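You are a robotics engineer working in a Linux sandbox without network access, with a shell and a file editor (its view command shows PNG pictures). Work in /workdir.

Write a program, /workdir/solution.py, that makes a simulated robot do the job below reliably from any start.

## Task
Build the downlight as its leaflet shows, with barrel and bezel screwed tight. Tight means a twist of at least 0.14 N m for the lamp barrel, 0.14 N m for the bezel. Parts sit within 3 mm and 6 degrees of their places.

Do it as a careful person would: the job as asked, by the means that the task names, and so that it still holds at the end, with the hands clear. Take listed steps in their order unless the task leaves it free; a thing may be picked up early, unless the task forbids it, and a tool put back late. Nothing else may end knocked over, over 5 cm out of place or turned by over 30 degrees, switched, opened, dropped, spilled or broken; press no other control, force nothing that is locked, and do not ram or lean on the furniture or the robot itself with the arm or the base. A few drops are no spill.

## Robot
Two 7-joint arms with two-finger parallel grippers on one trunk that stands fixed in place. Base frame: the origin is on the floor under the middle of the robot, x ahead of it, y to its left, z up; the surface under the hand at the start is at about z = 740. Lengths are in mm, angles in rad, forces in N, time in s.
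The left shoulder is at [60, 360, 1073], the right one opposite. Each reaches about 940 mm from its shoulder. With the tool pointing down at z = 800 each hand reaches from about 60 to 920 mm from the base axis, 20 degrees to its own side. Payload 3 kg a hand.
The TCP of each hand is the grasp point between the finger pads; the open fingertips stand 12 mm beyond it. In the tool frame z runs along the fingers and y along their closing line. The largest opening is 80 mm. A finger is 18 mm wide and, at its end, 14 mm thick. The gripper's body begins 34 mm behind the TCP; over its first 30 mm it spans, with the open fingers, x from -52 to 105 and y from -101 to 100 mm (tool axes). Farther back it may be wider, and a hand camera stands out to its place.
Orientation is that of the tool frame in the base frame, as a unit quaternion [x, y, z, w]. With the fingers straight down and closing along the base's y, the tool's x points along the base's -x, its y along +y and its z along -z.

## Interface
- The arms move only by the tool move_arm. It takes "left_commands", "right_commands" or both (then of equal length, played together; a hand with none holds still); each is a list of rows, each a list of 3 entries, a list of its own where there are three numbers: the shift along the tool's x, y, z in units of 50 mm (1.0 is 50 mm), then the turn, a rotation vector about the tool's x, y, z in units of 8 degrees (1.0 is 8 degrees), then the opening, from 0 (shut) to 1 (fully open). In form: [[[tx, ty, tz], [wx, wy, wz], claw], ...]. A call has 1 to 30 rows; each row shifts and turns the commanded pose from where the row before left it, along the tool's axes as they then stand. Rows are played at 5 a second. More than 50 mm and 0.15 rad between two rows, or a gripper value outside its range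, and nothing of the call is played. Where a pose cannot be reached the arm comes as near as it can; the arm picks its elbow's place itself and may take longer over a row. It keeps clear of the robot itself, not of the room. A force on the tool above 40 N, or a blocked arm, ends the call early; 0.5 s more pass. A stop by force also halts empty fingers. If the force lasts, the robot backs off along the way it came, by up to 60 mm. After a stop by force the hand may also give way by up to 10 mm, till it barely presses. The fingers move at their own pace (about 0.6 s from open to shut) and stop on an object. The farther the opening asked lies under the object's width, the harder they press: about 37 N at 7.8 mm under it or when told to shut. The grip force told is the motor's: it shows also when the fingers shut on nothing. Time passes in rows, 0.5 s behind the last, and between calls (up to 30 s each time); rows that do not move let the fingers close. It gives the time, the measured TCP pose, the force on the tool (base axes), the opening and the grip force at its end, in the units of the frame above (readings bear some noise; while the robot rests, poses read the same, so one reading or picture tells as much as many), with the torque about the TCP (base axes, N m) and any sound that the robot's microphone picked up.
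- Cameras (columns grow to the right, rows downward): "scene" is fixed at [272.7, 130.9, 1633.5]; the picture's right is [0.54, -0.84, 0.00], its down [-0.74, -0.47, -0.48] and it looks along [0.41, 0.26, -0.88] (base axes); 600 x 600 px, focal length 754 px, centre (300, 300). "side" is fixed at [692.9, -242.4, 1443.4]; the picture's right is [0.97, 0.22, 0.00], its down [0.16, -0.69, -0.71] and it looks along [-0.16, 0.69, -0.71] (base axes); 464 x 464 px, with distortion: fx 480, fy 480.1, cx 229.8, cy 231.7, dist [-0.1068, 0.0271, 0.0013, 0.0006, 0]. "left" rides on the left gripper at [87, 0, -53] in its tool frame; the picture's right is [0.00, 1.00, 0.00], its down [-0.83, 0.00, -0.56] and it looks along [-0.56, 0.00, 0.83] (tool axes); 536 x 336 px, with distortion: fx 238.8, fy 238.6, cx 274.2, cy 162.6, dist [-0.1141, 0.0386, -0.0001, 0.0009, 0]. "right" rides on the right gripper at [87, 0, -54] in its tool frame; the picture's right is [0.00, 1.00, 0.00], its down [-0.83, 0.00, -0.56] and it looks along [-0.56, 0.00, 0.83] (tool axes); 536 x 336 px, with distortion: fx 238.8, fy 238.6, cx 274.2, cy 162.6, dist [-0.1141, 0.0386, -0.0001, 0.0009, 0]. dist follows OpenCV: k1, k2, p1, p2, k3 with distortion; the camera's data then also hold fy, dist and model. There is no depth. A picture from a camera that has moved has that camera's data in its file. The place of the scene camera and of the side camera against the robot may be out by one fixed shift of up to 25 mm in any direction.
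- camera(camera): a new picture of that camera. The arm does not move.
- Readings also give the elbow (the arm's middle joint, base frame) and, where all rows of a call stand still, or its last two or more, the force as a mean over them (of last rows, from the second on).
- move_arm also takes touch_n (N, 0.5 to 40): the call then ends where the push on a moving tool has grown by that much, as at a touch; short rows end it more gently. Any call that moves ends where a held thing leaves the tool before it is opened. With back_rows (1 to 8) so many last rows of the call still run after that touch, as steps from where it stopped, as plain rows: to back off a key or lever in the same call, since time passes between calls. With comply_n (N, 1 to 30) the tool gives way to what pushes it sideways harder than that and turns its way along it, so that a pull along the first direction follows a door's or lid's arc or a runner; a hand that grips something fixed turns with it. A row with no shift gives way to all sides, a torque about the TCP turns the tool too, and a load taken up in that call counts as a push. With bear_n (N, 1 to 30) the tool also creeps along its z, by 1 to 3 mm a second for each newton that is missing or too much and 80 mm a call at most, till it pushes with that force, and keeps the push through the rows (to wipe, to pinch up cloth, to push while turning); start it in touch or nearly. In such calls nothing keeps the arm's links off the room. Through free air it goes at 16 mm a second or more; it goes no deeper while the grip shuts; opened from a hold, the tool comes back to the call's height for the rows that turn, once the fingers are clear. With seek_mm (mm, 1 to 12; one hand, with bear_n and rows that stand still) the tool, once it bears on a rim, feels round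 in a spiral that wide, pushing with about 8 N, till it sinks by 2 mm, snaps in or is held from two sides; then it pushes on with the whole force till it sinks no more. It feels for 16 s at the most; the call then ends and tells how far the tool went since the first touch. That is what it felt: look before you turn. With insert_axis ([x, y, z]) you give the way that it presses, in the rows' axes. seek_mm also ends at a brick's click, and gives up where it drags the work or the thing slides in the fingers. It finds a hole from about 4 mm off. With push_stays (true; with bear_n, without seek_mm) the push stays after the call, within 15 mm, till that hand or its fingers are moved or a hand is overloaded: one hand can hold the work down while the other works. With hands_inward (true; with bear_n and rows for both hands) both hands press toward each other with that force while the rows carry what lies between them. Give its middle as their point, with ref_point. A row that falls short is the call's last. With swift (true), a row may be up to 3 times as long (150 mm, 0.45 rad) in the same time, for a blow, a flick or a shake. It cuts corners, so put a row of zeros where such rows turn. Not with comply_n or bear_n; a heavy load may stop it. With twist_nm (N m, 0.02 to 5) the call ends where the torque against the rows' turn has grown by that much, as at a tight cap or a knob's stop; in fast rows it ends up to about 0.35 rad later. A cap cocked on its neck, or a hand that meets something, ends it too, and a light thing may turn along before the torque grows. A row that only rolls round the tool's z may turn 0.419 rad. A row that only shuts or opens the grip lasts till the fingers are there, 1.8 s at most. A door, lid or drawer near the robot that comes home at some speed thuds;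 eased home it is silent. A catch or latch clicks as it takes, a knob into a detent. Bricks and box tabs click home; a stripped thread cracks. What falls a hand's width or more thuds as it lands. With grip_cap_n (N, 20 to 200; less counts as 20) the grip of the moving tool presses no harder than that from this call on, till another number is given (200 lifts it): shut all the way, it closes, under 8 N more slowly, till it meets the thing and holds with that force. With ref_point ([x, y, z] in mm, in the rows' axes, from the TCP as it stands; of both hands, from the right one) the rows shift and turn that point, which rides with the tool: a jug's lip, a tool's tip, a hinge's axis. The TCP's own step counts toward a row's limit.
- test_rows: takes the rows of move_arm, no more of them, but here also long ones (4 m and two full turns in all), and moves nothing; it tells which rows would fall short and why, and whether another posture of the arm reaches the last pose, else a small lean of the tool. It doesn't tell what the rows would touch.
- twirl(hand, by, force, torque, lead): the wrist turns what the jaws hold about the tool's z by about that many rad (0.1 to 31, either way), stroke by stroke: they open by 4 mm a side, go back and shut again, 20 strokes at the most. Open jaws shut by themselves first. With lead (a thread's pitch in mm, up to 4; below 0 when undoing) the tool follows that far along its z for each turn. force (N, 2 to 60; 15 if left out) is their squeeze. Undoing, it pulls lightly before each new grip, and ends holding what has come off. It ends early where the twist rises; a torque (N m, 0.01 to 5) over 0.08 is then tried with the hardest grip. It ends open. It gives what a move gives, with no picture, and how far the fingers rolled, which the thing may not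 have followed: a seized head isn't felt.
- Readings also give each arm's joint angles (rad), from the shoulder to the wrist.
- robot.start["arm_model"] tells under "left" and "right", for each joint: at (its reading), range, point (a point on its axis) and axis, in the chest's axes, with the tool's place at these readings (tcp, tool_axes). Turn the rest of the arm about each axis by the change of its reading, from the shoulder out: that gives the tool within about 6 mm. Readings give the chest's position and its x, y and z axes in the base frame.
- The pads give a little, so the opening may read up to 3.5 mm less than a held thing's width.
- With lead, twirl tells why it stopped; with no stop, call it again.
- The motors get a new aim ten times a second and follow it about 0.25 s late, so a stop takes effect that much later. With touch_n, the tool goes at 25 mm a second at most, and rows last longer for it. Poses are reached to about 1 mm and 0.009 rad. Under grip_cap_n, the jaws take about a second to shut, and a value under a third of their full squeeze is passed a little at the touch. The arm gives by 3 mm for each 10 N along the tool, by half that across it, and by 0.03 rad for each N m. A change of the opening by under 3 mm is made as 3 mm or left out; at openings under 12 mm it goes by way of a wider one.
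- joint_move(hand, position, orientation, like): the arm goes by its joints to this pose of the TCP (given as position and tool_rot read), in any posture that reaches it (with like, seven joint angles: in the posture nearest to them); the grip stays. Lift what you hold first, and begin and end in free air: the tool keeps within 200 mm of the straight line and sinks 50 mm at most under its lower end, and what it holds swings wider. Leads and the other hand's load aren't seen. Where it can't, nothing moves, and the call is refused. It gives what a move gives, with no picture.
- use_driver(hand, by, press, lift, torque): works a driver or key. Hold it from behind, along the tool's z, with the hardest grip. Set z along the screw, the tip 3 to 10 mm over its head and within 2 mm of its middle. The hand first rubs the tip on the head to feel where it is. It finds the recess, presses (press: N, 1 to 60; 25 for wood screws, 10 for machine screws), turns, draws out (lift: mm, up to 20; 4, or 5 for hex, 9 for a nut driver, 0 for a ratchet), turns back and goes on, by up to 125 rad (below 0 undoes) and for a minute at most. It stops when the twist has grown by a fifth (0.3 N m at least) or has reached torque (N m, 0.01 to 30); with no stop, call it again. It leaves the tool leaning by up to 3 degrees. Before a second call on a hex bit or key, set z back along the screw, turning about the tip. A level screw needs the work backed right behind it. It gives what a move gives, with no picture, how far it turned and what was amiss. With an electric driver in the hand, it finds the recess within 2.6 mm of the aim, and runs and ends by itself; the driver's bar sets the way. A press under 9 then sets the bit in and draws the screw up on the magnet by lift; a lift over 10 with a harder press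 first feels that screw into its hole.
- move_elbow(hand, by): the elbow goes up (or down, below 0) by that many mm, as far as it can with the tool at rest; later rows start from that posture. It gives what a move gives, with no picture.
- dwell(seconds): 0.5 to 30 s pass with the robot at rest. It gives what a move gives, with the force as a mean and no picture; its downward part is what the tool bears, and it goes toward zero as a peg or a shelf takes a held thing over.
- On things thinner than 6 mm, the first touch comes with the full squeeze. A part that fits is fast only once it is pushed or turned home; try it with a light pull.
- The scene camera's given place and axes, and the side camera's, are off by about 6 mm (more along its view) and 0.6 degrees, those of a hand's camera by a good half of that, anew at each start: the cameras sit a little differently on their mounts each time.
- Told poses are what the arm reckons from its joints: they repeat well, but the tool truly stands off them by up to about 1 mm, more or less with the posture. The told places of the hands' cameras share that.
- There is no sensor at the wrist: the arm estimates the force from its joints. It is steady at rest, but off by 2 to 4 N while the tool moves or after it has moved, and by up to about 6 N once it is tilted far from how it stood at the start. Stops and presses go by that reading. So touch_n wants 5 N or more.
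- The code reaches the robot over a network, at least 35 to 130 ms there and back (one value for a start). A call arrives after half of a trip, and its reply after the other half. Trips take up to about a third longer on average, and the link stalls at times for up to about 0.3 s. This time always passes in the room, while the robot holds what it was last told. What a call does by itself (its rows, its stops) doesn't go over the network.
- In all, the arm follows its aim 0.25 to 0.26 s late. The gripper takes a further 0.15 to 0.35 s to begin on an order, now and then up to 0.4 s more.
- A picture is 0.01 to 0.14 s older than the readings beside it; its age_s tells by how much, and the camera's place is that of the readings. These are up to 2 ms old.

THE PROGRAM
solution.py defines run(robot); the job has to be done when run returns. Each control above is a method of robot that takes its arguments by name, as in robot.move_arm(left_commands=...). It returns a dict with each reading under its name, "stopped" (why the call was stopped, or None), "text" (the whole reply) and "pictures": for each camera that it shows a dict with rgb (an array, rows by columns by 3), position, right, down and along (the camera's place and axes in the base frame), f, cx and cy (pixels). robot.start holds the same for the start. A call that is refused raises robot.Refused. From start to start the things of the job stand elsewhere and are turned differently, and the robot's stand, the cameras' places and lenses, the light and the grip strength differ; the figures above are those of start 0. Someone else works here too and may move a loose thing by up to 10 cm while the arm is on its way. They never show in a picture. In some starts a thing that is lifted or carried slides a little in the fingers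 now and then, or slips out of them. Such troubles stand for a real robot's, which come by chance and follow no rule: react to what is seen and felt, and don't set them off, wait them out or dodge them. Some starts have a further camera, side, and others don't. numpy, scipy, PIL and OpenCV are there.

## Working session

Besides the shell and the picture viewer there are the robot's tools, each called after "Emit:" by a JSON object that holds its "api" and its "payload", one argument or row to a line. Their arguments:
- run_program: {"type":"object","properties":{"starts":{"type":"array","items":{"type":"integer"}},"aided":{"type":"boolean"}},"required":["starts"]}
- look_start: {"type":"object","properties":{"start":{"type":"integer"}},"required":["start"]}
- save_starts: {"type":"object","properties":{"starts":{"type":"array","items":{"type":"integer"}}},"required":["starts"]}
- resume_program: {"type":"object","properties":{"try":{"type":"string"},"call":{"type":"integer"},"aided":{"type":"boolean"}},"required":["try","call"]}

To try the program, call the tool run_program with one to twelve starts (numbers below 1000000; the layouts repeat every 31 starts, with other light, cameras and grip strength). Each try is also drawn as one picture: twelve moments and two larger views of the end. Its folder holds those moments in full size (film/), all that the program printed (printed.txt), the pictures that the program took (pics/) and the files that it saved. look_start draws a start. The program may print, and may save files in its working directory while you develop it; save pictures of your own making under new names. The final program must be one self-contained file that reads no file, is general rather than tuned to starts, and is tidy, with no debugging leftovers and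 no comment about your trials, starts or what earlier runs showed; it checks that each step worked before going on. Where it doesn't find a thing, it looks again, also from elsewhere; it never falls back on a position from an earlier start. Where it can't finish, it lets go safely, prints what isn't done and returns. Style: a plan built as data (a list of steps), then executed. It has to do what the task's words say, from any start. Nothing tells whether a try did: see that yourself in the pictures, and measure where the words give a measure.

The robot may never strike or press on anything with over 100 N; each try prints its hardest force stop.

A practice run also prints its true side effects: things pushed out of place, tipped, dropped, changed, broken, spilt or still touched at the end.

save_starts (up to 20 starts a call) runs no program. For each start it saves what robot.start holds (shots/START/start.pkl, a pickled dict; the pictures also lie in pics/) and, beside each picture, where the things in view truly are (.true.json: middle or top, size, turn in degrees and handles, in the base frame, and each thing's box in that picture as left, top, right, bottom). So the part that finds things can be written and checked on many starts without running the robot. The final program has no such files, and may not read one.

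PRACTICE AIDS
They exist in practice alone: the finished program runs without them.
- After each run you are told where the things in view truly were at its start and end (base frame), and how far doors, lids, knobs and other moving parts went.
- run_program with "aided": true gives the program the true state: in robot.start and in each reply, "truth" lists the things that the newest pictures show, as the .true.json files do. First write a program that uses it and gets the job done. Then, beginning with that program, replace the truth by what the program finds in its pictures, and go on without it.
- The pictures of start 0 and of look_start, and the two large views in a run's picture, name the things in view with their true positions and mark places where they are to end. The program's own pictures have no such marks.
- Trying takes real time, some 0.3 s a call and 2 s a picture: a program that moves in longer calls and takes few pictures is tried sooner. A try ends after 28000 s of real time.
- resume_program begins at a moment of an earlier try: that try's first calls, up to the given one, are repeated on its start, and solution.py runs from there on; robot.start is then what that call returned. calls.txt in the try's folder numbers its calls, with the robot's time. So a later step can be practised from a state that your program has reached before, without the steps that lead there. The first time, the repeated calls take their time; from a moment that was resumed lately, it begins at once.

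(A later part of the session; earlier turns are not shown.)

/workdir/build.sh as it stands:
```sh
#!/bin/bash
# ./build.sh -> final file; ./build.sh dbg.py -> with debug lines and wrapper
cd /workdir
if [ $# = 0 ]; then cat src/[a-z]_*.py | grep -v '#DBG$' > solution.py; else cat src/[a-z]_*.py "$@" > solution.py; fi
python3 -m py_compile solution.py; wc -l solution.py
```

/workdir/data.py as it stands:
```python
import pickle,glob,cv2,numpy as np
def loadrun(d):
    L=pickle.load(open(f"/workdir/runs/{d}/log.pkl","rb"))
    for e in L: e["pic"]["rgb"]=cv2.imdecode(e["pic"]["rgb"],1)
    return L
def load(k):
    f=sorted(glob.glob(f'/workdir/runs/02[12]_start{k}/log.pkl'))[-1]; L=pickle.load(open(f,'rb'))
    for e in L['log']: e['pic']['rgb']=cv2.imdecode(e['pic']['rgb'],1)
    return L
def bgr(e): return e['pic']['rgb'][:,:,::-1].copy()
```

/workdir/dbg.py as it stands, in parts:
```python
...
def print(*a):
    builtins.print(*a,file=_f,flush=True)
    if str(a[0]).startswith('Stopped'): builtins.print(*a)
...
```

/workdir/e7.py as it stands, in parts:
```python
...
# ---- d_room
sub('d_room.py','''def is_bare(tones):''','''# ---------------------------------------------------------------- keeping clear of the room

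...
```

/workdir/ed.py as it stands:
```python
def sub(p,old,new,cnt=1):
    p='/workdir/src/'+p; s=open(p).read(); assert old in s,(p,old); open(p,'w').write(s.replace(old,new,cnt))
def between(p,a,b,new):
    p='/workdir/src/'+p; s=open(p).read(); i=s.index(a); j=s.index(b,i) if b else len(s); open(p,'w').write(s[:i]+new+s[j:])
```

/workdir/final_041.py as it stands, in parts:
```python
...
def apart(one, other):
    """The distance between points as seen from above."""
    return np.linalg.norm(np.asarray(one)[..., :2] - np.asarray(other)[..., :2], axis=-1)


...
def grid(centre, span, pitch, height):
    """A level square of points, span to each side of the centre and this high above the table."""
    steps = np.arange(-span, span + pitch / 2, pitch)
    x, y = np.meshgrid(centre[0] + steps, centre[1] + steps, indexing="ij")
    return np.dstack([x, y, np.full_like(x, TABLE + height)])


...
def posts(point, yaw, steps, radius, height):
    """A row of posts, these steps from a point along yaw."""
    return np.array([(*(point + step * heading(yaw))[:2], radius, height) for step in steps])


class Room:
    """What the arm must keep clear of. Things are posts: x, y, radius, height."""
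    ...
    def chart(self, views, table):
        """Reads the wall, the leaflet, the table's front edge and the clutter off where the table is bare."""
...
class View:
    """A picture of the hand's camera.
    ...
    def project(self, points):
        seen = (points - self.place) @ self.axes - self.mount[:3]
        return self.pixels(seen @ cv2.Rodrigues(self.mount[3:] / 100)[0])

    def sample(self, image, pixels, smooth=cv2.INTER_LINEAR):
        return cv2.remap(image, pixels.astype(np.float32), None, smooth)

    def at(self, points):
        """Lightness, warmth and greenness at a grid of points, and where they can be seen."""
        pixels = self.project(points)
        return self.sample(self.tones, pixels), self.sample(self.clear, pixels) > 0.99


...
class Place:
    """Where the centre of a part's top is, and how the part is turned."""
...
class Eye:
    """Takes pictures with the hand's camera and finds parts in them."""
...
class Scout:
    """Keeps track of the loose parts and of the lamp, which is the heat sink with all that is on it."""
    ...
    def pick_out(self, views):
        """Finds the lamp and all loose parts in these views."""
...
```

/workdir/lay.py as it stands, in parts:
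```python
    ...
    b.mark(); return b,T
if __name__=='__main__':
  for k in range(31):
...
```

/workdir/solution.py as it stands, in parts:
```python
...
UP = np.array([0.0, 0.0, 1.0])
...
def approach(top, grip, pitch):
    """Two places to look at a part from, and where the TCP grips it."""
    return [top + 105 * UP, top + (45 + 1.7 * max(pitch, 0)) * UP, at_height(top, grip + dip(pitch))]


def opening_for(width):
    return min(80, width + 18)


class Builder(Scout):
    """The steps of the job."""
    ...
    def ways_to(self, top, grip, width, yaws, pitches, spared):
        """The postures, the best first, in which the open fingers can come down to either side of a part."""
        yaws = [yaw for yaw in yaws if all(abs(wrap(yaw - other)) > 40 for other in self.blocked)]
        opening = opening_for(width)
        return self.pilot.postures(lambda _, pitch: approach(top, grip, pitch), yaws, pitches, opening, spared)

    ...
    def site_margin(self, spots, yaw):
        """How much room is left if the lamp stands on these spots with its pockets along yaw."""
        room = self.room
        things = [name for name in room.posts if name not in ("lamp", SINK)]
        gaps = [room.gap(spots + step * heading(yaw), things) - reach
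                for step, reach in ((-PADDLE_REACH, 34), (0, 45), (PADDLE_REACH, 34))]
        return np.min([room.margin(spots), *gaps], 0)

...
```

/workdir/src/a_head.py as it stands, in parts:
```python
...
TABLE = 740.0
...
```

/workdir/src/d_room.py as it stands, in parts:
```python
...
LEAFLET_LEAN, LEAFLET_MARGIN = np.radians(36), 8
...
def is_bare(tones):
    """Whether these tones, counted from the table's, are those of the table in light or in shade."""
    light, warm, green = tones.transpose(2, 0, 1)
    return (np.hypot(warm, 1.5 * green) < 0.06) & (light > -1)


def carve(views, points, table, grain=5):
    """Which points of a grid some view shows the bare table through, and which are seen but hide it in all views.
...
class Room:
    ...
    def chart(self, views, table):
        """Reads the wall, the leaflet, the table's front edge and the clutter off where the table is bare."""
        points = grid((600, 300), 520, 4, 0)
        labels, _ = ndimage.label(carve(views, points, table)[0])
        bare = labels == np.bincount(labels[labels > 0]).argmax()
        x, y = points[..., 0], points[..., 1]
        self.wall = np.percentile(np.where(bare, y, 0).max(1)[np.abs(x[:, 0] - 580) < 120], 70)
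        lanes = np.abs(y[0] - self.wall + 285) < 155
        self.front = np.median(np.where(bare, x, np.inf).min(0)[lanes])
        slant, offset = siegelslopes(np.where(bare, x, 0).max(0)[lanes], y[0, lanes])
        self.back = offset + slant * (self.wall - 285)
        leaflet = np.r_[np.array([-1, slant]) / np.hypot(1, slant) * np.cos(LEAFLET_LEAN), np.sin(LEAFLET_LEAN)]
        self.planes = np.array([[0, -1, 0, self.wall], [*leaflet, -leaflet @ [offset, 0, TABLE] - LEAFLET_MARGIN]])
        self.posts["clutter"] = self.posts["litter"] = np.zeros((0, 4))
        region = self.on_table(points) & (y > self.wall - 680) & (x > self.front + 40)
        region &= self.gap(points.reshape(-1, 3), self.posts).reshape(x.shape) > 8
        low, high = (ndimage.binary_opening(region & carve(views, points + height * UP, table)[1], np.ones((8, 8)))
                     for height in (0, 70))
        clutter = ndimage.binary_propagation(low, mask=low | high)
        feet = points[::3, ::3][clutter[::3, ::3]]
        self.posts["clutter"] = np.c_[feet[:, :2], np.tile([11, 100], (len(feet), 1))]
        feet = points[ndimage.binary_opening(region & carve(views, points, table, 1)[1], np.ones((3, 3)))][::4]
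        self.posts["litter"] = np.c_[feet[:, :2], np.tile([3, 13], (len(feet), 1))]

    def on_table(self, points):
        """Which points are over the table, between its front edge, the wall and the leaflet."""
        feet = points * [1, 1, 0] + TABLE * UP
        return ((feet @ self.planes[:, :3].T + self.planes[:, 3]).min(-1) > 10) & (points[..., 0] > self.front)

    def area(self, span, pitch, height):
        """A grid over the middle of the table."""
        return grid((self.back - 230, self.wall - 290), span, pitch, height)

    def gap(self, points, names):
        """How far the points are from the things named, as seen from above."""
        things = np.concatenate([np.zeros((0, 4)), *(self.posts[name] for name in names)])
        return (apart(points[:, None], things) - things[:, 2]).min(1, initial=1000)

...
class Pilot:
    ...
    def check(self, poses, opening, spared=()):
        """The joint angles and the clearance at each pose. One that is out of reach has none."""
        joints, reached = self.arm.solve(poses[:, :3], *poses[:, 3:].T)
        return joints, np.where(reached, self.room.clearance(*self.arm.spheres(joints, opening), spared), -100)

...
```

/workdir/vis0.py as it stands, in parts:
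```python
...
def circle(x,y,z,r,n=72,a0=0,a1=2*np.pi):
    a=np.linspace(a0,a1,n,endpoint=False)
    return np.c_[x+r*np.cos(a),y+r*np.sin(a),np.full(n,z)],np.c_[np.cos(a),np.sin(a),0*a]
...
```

View /workdir/pics/plug.png

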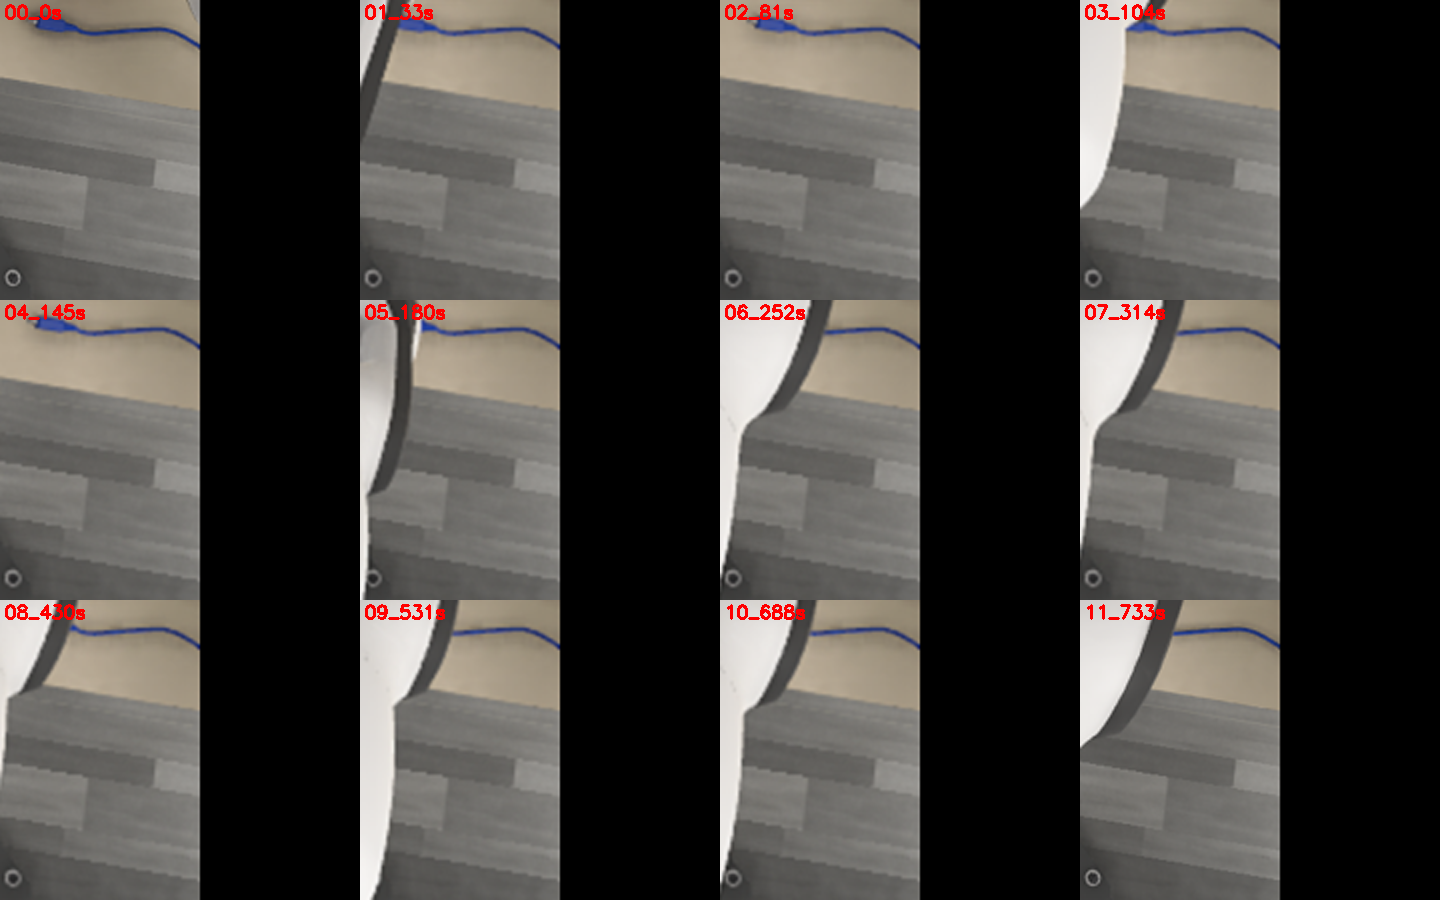

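```bash
cd /workdir && cat > rect.py <<'E'
# rect.py RUN x y span height [first last] : table-plane crops of the hand pictures of a plain run
import sys,glob,json,cv2,numpy as np,importlib.util
sp=importlib.util.spec_from_file_location('S','final_041.py'); S=importlib.util.module_from_spec(sp); sys.modules['S']=S; sp.loader.exec_module(S)
run,x,y,span,h=sys.argv[1],*map(float,sys.argv[2:6]); a,b=(map(int,sys.argv[6:8]) if len(sys.argv)>6 else (0,1e9))
T=[]
for f in sorted(glob.glob(f'runs/{run}/pics/*_left.json'),key=lambda f:int(f.split('/')[-1].split('_')[0])):
    n=int(f.split('/')[-1].split('_')[0])
    if not a<=n<=b: continue
    p=json.load(open(f)); p['rgb']=cv2.imread(f[:-4]+'png')
    v=S.View(p,None,80,np.zeros(6)); g=S.grid((x,y),span,span/90,h)[::-1,::-1]; px=v.project(g)
    c=px[90,90]
    if not(20<c[0]<516 and 10<c[1]<326): continue
    im=v.sample(v.rgb,px).astype(np.uint8).copy(); cv2.putText(im,str(n),(3,14),0,.5,(0,0,255),1); cv2.drawMarker(im,(90,90),(255,255,255),0,8); T.append(im)
print(len(T))
if len(T)>32: T=[T[i] for i in np.linspace(0,len(T)-1,32).astype(int)]
while len(T)%8: T.append(T[0]*0)
cv2.imwrite('pics/rect.png',np.vstack([np.hstack(T[i:i+8]) for i in range(0,len(T),8)]))
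E
python3 rect.py 041_start106 592 -10 70 6
```

```text
37
```

View /workdir/pics/rect.png

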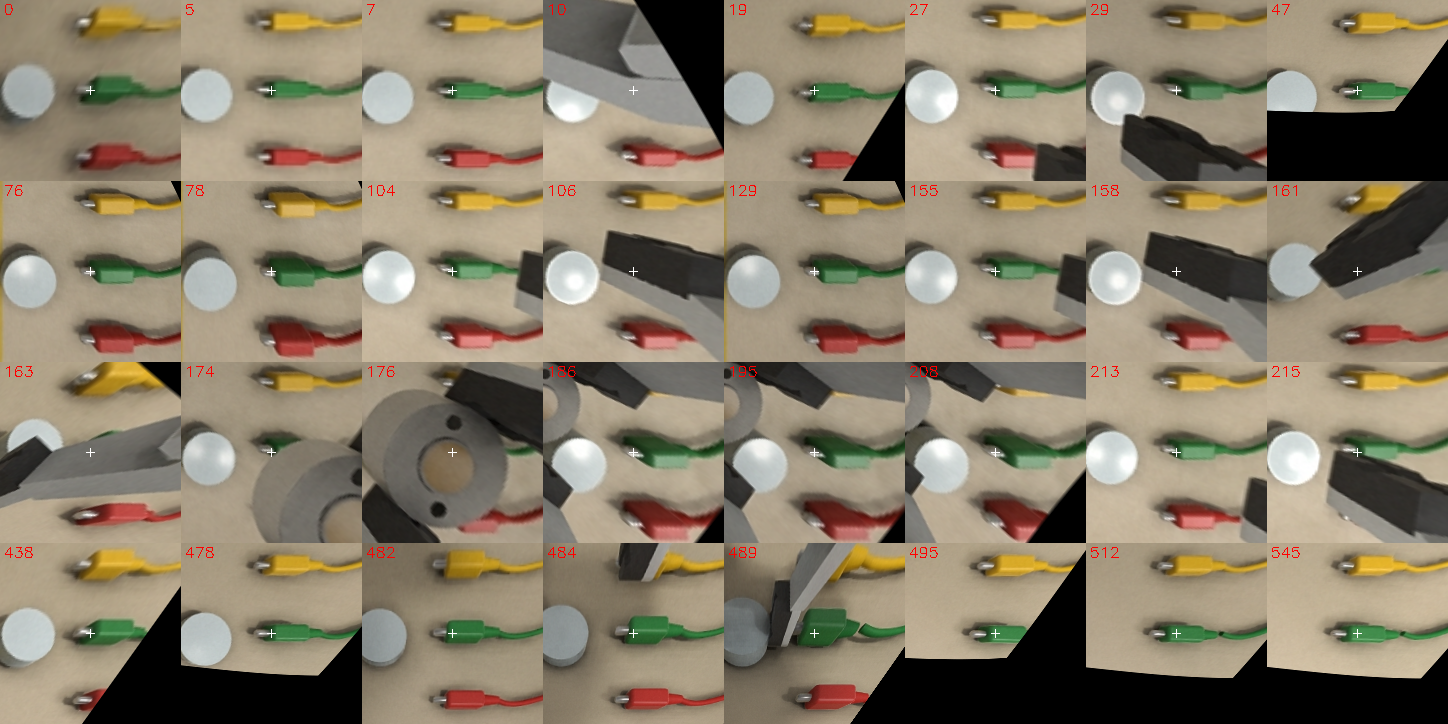

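```bash
cd /workdir && cat vlib.py | head -40; cat > t61.py <<'E'
import sys,glob,json,cv2,pickle,numpy as np,importlib.util
sp=importlib.util.spec_from_file_location('S',sys.argv[1]); S=importlib.util.module_from_spec(sp); sys.modules['S']=S; sp.loader.exec_module(S)
def views(run,n=6):
    out=[]
    for f in sorted(glob.glob(f'runs/{run}/pics/*_left.json'),key=lambda f:int(f.split('/')[-1].split('_')[0]))[1:n+1]:
        p=json.load(open(f)); p['rgb']=cv2.imread(f[:-4]+'png')[...,::-1].copy(); out.append(S.View(p,None,80,mount))
    return out
T=[]
for run in sys.argv[2:]:
    mount=np.zeros(6); V=views(run)
    class H: hold=None; robot=None
    sc=S.Scout.__new__(S.Scout); sc.hand=H; sc.eye=S.Eye(H); sc.eye.mount=mount; sc.room=S.Room(560)
    sc.places={}; sc.to_fit=[*S.CLIPS,*(p for p in S.ROUND if p is not S.SINK)]; sc.lifted=sc.offered=None; sc.lamp,sc.crown=S.Place(np.zeros(3)),S.SINK; sc.filled=[]; sc.calibrated=False
    t,s=V[0].at(S.grid((580,320),100,4,0)); sc.eye.table=np.median(t[s],0)
    sc.room.chart(V,sc.eye.table); sc.pick_out(V); sc.room.chart(V,sc.eye.table)
    c=(sc.room.back-230,sc.room.wall-330); g=S.grid(c,330,1.5,4)[::-1,::-1]
    acc=np.zeros((*g.shape[:2],3)); w=np.zeros(g.shape[:2])+1e-9
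    for v in V:
        px=v.project(g); k=v.sample(v.clear,px)/(S.apart(g,v.place)+100)**6*1e12; acc+=v.sample(v.rgb,px)*k[...,None]; w+=k
    im=(acc/w[...,None]).astype(np.uint8)[...,::-1].copy()
    for n,P in sc.room.posts.items():
        for x,y,r,h in P: cv2.circle(im,(int((c[1]+330-y)/1.5),int((c[0]+330-x)/1.5)),int(r/1.5),(0,0,255) if n=='litter' else (255,0,0),1)
    cv2.putText(im,run,(3,14),0,.5,(0,0,255),1); T.append(im)
while len(T)%3: T.append(T[0]*0)
cv2.imwrite('pics/chart.png',np.vstack([np.hstack(T[i:i+3]) for i in range(0,len(T),3)]))
E
python3 t61.py final_041.py 041_start106 041_start100 041_start109 041_start101 041_start104 041_start107
```

```text
import glob as _g
for _f in sorted(_g.glob('/workdir/src/[a-z]_*.py')): exec(compile(open(_f).read(),_f,'exec'))
from data import *; from mont import mont
import time,sys
np.set_printoptions(precision=2,suppress=True,linewidth=200)
def views(L,mount,pred=lambda l:True): return [View(e['pic'],e['opening'],mount) for e in L['log'] if pred(e['label'])]
def survey(l): return l[0]=='s' and len(l)==2
def truths(L):
    T={}
    for e in L['log']:
        if survey(e['label']):
            for t in e['truth']: T[(t['name'],tuple(t['centre']))]=t
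    return list(T.values())
TN={SINK:'heat sink',LED:'led module',BARREL:'lamp barrel',REFLECTOR:'reflector',LENS:'frosted lens',BEZEL:'bezel'}
def tabof(V):
    t,ok=V[0].at(grid((580,320),100,4,0)); return np.median(t[ok],0)
def tpos(T,p): return np.r_[[t for t in T if t['name']==TN[p]][0]['centre'][:2],740+p.top]
def peak(v,p,c,tab,span=12,colour=True):
    G=grid(c,span+52,1.5,c[2]-740);s=likeness(v,p,G,tab,colour);s[np.linalg.norm(G-c,axis=-1)>span]=np.nan
    if np.isnan(s).all(): return None,0
    i=np.unravel_index(np.nanargmax(s),s.shape);return G[i],s[i]
```

View /workdir/pics/chart.png

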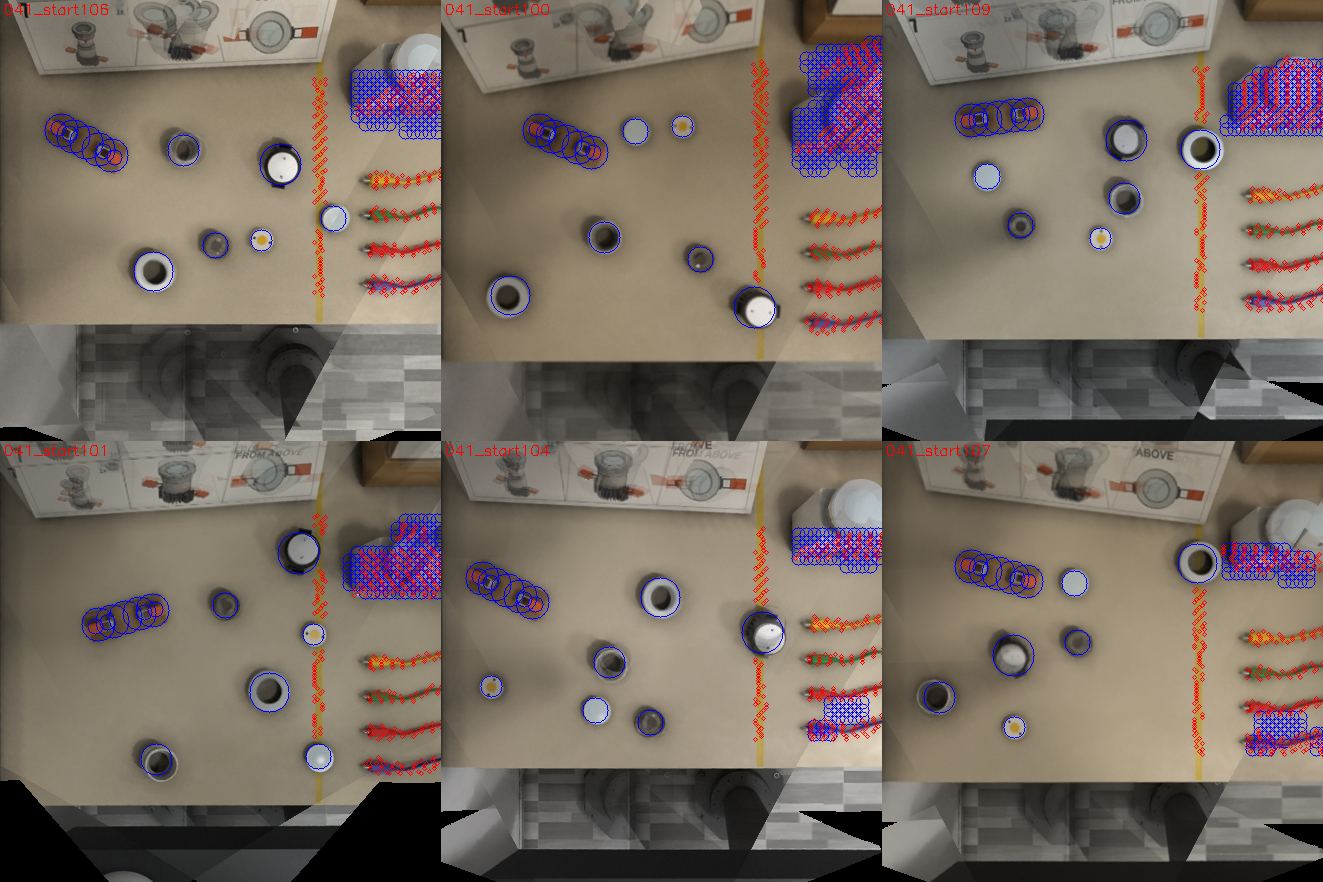

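```bash
cd /workdir && cat > e9.py <<'E'
from ed import *
sub('d_room.py','''        feet = points[ndimage.binary_opening(region & carve(views, points, table, 1)[1], np.ones((3, 3)))][::4]
        self.posts["litter"] = np.c_[feet[:, :2], np.tile([3, 13], (len(feet), 1))]
''','''        flat, raised = (region & carve(views, points + height * UP, table, 1)[1] for height in (0, 14))
        feet = points[ndimage.binary_opening(flat & raised, np.ones((3, 3)))][::3]
        self.posts["litter"] = np.c_[feet[:, :2], np.tile([14, 13], (len(feet), 1))]
''')
E
python3 e9.py; ./build.sh; python3 t61.py solution.py 041_start106 041_start100 041_start109 041_start101 041_start104 041_start107
```

```text
1624 solution.py
```

View /workdir/pics/chart.png

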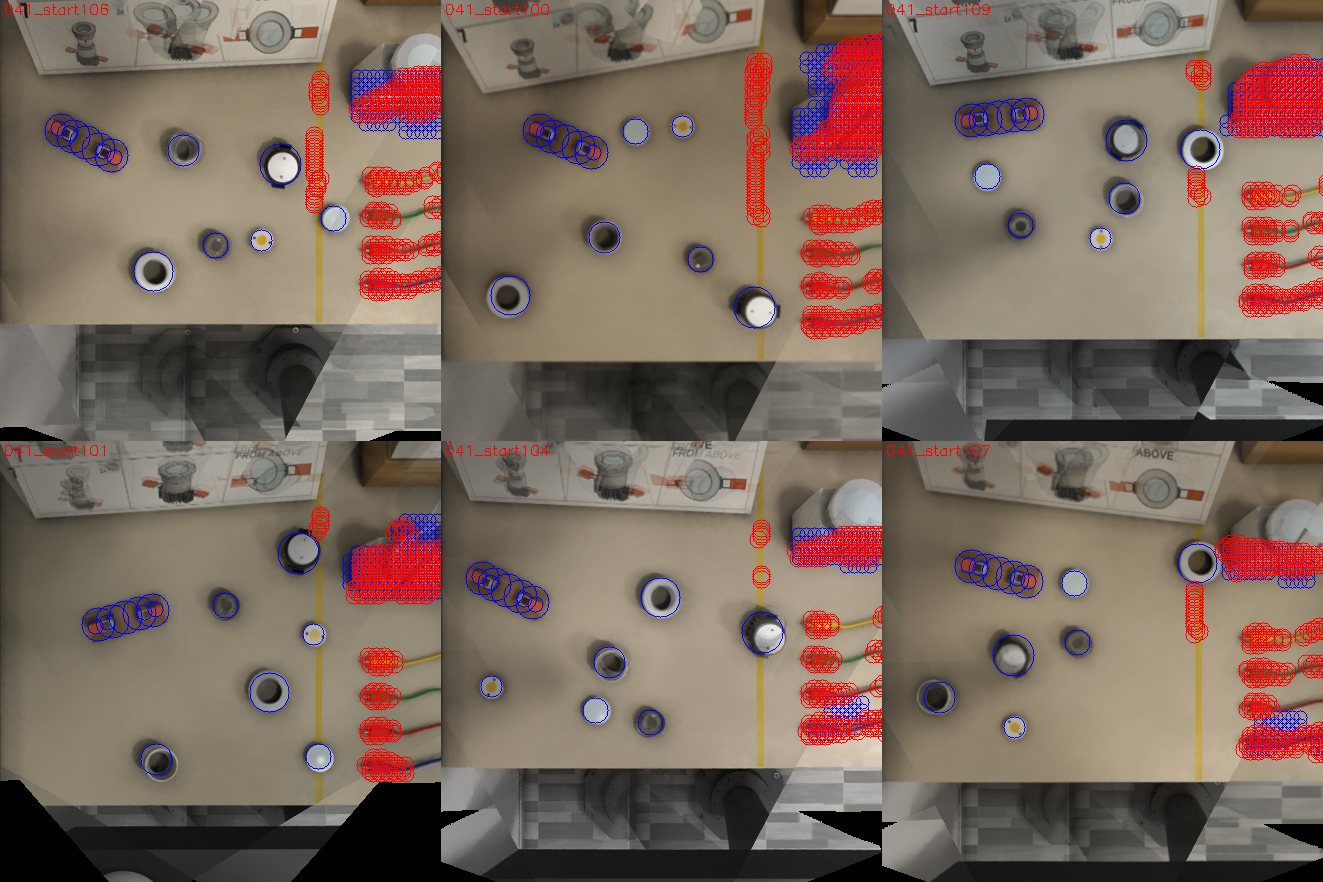

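```bash
cd /workdir && cat > e9.py <<'E'
from ed import *
sub('d_room.py','''        flat, raised = (region & carve(views, points + height * UP, table, 1)[1] for height in (0, 14))
        feet = points[ndimage.binary_opening(flat & raised, np.ones((3, 3)))][::3]
''','''        hidden = carve(views, points, table, 1)[1]
        tape = ndimage.binary_dilation(ndimage.binary_opening(hidden, np.ones((60, 1))))   # runs across the table
        feet = points[ndimage.binary_opening(region & hidden & ~tape, np.ones((3, 3)))][::3]
''')
E
python3 e9.py; ./build.sh; python3 t61.py solution.py 041_start106 041_start100 041_start109 041_start101 041_start104 041_start107 041_start102 041_start103 041_start105
```

```text
1625 solution.py
```

View /workdir/pics/chart.png

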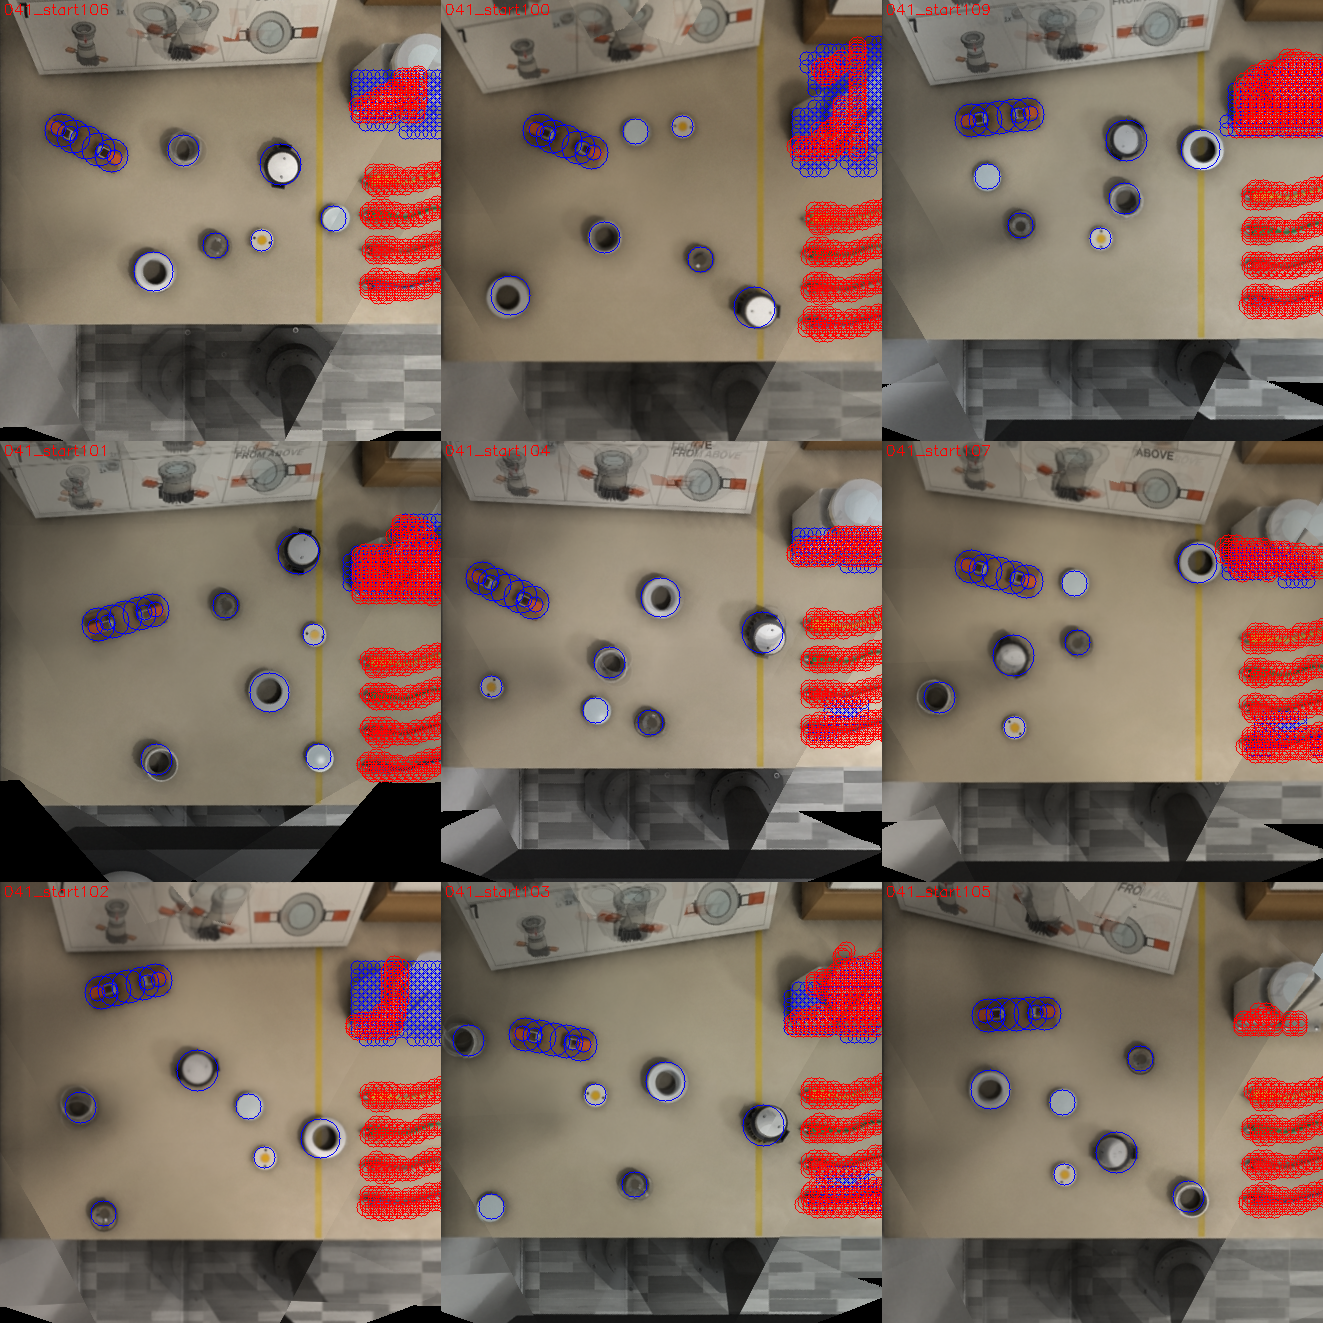

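```bash
cd /workdir && cat > e10.py <<'E'
from ed import *
sub('d_room.py','''        region = self.on_table(points) & (y > self.wall - 680) & (x > self.front + 40)
''','''        beside_leaflet = (y < self.wall - 515) & (x < self.back + 20)
        region = (self.on_table(points) | beside_leaflet) & (y > self.wall - 680) & (x > self.front + 40)
''')
E
python3 e10.py; ./build.sh; python3 t61.py solution.py 041_start106 041_start100 041_start109 041_start101 041_start104 041_start107 041_start102 041_start103 041_start105
for i in $(seq 0 30); do for d in $(ls -d runs/0[34]*_start* | sort -r); do s=${d##*start}; if [ $((s%31)) = $i ] && [ -f $d/pics/005_left.json ]; then echo -n "${d#runs/} "; break; fi; done; done > layouts.txt; cat layouts.txt; wc -w layouts.txt
```

```text
1626 solution.py
037_start1 040_start3 041_start100 041_start101 041_start102 041_start103 041_start104 041_start105 041_start106 031_start14 041_start109 037_start17 037_start18 037_start19 037_start20 037_start22 040_start25 040_start26 040_start27 040_start28 040_start29 040_start30 22 layouts.txt
```

View /workdir/pics/chart.png

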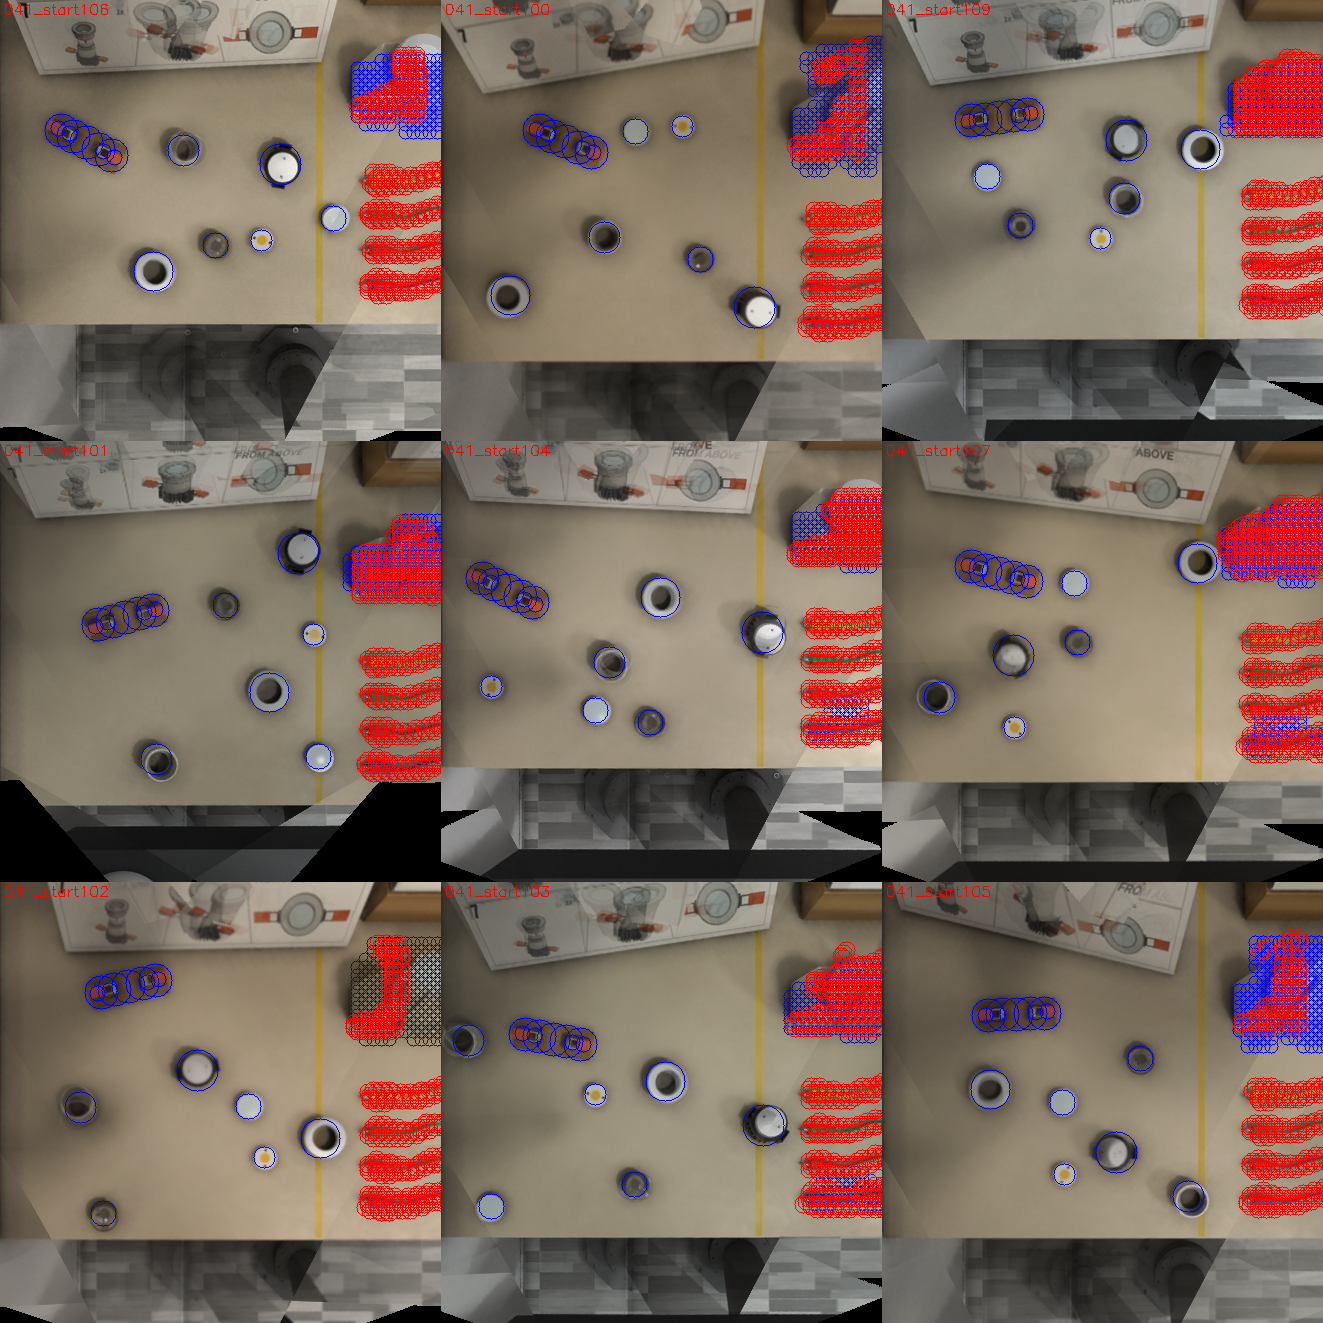

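```bash
cd /workdir && cat > e11.py <<'E'
from ed import *
sub('d_room.py','''        feet = points[ndimage.binary_opening(region & hidden & ~tape, np.ones((3, 3)))][::3]
''','''        litter = region & hidden & ~tape & ~ndimage.binary_dilation(clutter, iterations=4)
        feet = points[ndimage.binary_opening(litter, np.ones((3, 3)))][::3]
''')
E
python3 e11.py; ./build.sh
for i in $(seq 0 30); do for d in $(ls -d runs/0[234]*_start* | sort -r); do s=${d##*start}; if [ $((s%31)) = $i ] && [ $(ls $d/pics/*_left.json 2>/dev/null | wc -l) -gt 20 ] && [ -f $d/pics/000_left.json ]; then echo -n "${d#runs/} "; break; fi; done; done > layouts.txt; cat layouts.txt; wc -w layouts.txt
cat > t62.py <<'E'
import sys,glob,json,cv2,pickle,io,contextlib,numpy as np,importlib.util
def load(f,n):
    sp=importlib.util.spec_from_file_location(n,f); S=importlib.util.module_from_spec(sp); sys.modules[n]=S; sp.loader.exec_module(S); return S
start=pickle.load(open('runs/040_start3/calls.pkl','rb'))[0]
class R: pass
R.start=start
def build(S,run):
    b=S.Builder(R); V=[]
    for f in sorted(glob.glob(f'runs/{run}/pics/*_left.json'),key=lambda f:int(f.split('/')[-1].split('_')[0]))[1:7]:
        p=json.load(open(f)); p['rgb']=cv2.imread(f[:-4]+'png')[...,::-1].copy(); V.append(S.View(p,None,80,b.eye.mount))
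    t,s=V[0].at(S.grid((580,320),100,4,0)); b.eye.table=np.median(t[s],0)
    b.room.chart(V,b.eye.table); b.pick_out(V); b.room.chart(V,b.eye.table); return b,V
def summary(S,run):
    b,V=build(S,run); out={}
    for fit in (S.SINK_FIT,S.LED_FIT,S.BARREL_FIT,S.REFLECTOR_FIT,S.LENS_FIT,S.BEZEL_FIT):
        top=b.places.get(fit.part,b.lamp).top
        if top[1]>b.room.wall-400: continue
        g=max(S.LOWEST,fit.grip); sp=(fit.part,) if fit.part is not S.SINK else ('lamp',)
        P=b.ways_to(top,g,fit.width,S.YAWS,S.PITCHES,sp)
        if not len(P): out[fit.part.name]=None; continue
        poses=np.array([[*s,*P[0]] for s in S.approach(top,g,P[0][1])])
        out[fit.part.name]=(len(P),int(P[0][0]),int(P[0][1]),int(b.pilot.check(poses,S.opening_for(fit.width),sp)[1].min()))
    spots=b.room.area(250,10,40).reshape(-1,3)
    out['site']=int(max(b.site_margin(spots,y).max() for y in (90,60,120,30,150,0)))
    room=b.room; pts=room.area(350,3,14); looks=[v.at(pts) for v in V[2:]]
    hid=sum(s&~S.is_bare(t-b.eye.table) for t,s in looks); share=hid/(sum(s for _,s in looks)+.3)*room.on_table(pts)
    for n in room.posts: share[share>0]*=room.gap(pts[share>0],[n])>3
    bulk=S.ndimage.gaussian_filter(share**2,3.5); out['stray']=(round(float(bulk.max()),2),int(room.wall-pts.reshape(-1,3)[bulk.argmax()][1]))
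    return out
if __name__=='__main__':
  A,B=load('final_041.py','A'),load('solution.py','B')
  for run in sys.argv[1:]:
    try: a,b=summary(A,run),summary(B,run)
    except Exception as e: print(run,'ERR',repr(e)); continue
    print(run,' | '.join(f"{k} {a[k]}"+(f"->{b[k]}" if a[k]!=b[k] else '') for k in a).replace(', ',','),flush=True)
E
L=($(cat layouts.txt)); (python3 t62.py ${L[@]:0:16} > /tmp/a.txt &  python3 t62.py ${L[@]:16} > /tmp/b.txt; wait); cat /tmp/a.txt /tmp/b.txt
```

```text
1627 solution.py
026_start0 037_start1 025_start2 040_start3 029_start4 029_start5 026_start6 041_start100 041_start101 041_start102 041_start103 041_start104 041_start105 041_start106 041_start107 041_start108 041_start109 037_start17 037_start18 037_start19 037_start20 031_start21 037_start22 037_start23 040_start24 040_start25 040_start26 040_start27 040_start28 040_start29 040_start30 31 layouts.txt
026_start0 lens (451,-90,0,24)->(451,0,0,38) | site 48->56 | stray (0.24,472)->(0.37,475)
037_start1 heat sink (652,0,0,33) | site 34->48 | stray (0.37,475)->(0.41,475)
025_start2 reflector (629,0,0,36)->(629,0,0,27) | bezel (225,-30,10,23) | site 45 | stray (0.28,355)->(0.4,475)
040_start3 site 30->43 | stray (0.33,550)->(0.42,472)
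029_start4 heat sink (220,0,-10,32) | barrel (449,-45,0,24)->(449,-30,0,24) | site 25->44 | stray (0.25,472)->(0.34,475)
029_start5 barrel (494,30,0,23) | bezel (463,-45,0,22)->(463,-30,0,24) | site 16->22 | stray (0.43,472)
026_start6 reflector (648,30,0,29)->(648,30,0,39) | lens (26,-60,10,6)->(26,-60,10,8) | site 48 | stray (0.38,586)
041_start100 heat sink (634,0,0,33) | site 28->35 | stray (0.29,478)->(0.43,475)
041_start101 heat sink (307,-75,10,24) | LED module (185,0,0,24)->(185,-15,0,29) | lens (439,0,0,35)->(439,0,0,25) | bezel (506,0,0,24)->(506,0,0,36) | site 28 | stray (0.28,571)->(0.34,475)
041_start102 bezel (618,-15,0,31)->(618,-30,0,26) | site 63 | stray (0.3,250)->(0.4,475)
041_start103 heat sink (526,0,0,33) | site 34->48 | stray (0.32,472)->(0.35,472)
041_start104 heat sink (641,0,0,33) | site 28->53 | stray (0.24,475)->(0.4,475)
041_start105 barrel (581,0,0,22)->(581,15,0,24) | site 31->41 | stray (0.28,475)->(0.37,475)
041_start106 heat sink (680,0,0,33) | lens (520,0,0,20)->(520,60,0,28) | site 27->36 | stray (0.28,472)->(0.41,475)
041_start107 bezel (30,-60,30,10) | site 44->66 | stray (0.3,472)->(0.4,472)
041_start108 bezel (534,60,0,25)->(534,0,0,28) | site 55 | stray (0.28,472)->(0.36,475)
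041_start109 bezel (85,0,10,5) | site 24->46 | stray (0.39,622)->(0.36,475)
037_start17 site 38->64 | stray (0.26,547)->(0.34,475)
037_start18 site 26->31 | stray (0.24,472)->(0.4,475)
037_start19 lens (166,30,0,12)->(166,30,0,20) | bezel (468,0,0,28)->(468,0,0,35) | site 52 | stray (0.39,574)->(0.41,472)
037_start20 bezel (223,-90,0,15)->(223,-45,10,23) | site 41->44 | stray (0.38,553)->(0.4,472)
031_start21 lens (634,-75,0,24)->(634,0,0,38) | bezel (178,-45,0,14)->(178,-45,10,24) | site 37->41 | stray (0.36,550)->(0.41,475)
037_start22 reflector (634,-30,0,27)->(634,0,0,27) | lens (381,-60,0,30)->(381,-45,0,31) | site 35 | stray (0.33,472)->(0.44,478)
037_start23 bezel (314,-90,0,20)->(314,-45,0,24) | site 47->62 | stray (0.25,475)->(0.41,478)
040_start24 barrel (643,0,0,24) | site 17->34 | stray (0.3,391)->(0.36,475)
040_start25 lens (67,-15,0,2) | bezel (557,-75,0,29)->(557,0,0,35) | site 41 | stray (0.26,469)->(0.38,472)
040_start26 barrel (602,90,0,24)->(602,0,0,24) | reflector (182,-90,10,16)->(182,-75,20,26) | lens (55,-45,0,5)->(55,-45,20,16) | site 35 | stray (0.27,478)->(0.36,475)
040_start27 heat sink (645,0,0,31)->(645,0,0,33) | reflector (543,-45,0,28)->(543,-45,0,30) | site 45 | stray (0.29,379)->(0.4,475)
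040_start28 reflector (602,-75,0,31)->(602,0,0,37) | site 33->37 | stray (0.41,577)->(0.42,475)
040_start29 LED module (620,0,0,32)->(599,-30,0,35) | site 37->52 | stray (0.26,550)->(0.4,475)
040_start30 heat sink (628,0,0,31)->(628,0,0,33) | reflector (336,0,0,20)->(336,-75,0,25) | site 42 | stray (0.28,472)->(0.42,475)
```

```bash
cd /workdir && cat > e12.py <<'E'
from ed import *
between('d_room.py','    def chart(self, views, table):','    def on_table','''    def chart(self, views, table):
        """Reads the room off where the views show the table to be bare."""
        points = grid((600, 300), 520, 4, 0)
        self.chart_bounds(views, points, table)
        self.chart_things(views, points, table)

    def chart_bounds(self, views, points, table):
        """Finds the wall, the leaflet and the table's front edge."""
        labels, _ = ndimage.label(carve(views, points, table)[0])
        bare = labels == np.bincount(labels[labels > 0]).argmax()
        x, y = points[..., 0], points[..., 1]
        self.wall = np.percentile(np.where(bare, y, 0).max(1)[np.abs(x[:, 0] - 580) < 120], 70)
        lanes = np.abs(y[0] - self.wall + 285) < 155
        self.front = np.median(np.where(bare, x, np.inf).min(0)[lanes])
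        slant, offset = siegelslopes(np.where(bare, x, 0).max(0)[lanes], y[0, lanes])
        self.back = offset + slant * (self.wall - 285)
        leaflet = np.r_[np.array([-1, slant]) / np.hypot(1, slant) * np.cos(LEAFLET_LEAN), np.sin(LEAFLET_LEAN)]
        self.planes = np.array([[0, -1, 0, self.wall], [*leaflet, -leaflet @ [offset, 0, TABLE] - LEAFLET_MARGIN]])

    def chart_things(self, views, points, table):
        """Finds what is not part of the job: tall clutter, low litter and the tape across the table."""
        def note(name, feet, radius, height):
            self.posts[name] = np.c_[feet[:, :2], np.tile([radius, height], (len(feet), 1))]

        x, y = points[..., 0], points[..., 1]
        beside_leaflet = (y < self.wall - 515) & (x < self.back + 20)
        region = (self.on_table(points) | beside_leaflet) & (y > self.wall - 680) & (x > self.front + 40)
        parts = [name for name in self.posts if name not in ("clutter", "litter", "tape")]
        region &= self.gap(points.reshape(-1, 3), parts).reshape(x.shape) > 8
        low, high = (ndimage.binary_opening(region & carve(views, points + height * UP, table)[1], np.ones((8, 8)))
                     for height in (0, 70))
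        clutter = ndimage.binary_propagation(low, mask=low | high)
        note("clutter", points[::3, ::3][clutter[::3, ::3]], 11, 100)
        hidden = carve(views, points, table, 1)[1]
        tape = ndimage.binary_dilation(ndimage.binary_opening(hidden, np.ones((60, 1))))
        note("tape", points[region & tape][::4], 3, -50)
        litter = region & hidden & ~tape & ~ndimage.binary_dilation(clutter, iterations=4)
        note("litter", points[ndimage.binary_opening(litter, np.ones((3, 3)))][::3], 14, 13)

''')
E
python3 e12.py; ./build.sh; python3 lint.py | grep -v shadows; python3 t62.py 041_start106 037_start22 029_start5 040_start24 040_start25 041_start109; ./build.sh dbg.py
```

```text
1638 solution.py
once: ['numpy', 'run']
041_start106 heat sink (680,0,0,33) | lens (520,0,0,20)->(520,60,0,28) | site 27 | stray (0.28,472)->(0.27,472)
037_start22 reflector (634,-30,0,27)->(634,0,0,27) | lens (381,-60,0,30)->(381,-45,0,31) | site 35 | stray (0.33,472)
029_start5 barrel (494,30,0,23) | bezel (463,-45,0,22)->(463,-30,0,24) | site 16 | stray (0.43,472)
040_start24 barrel (643,0,0,24) | site 17 | stray (0.3,391)
040_start25 lens (67,-15,0,2) | bezel (557,-75,0,29)->(557,0,0,35) | site 41 | stray (0.26,469)
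041_start109 bezel (85,0,10,5) | site 24 | stray (0.39,622)->(0.28,205)
1698 solution.py
```

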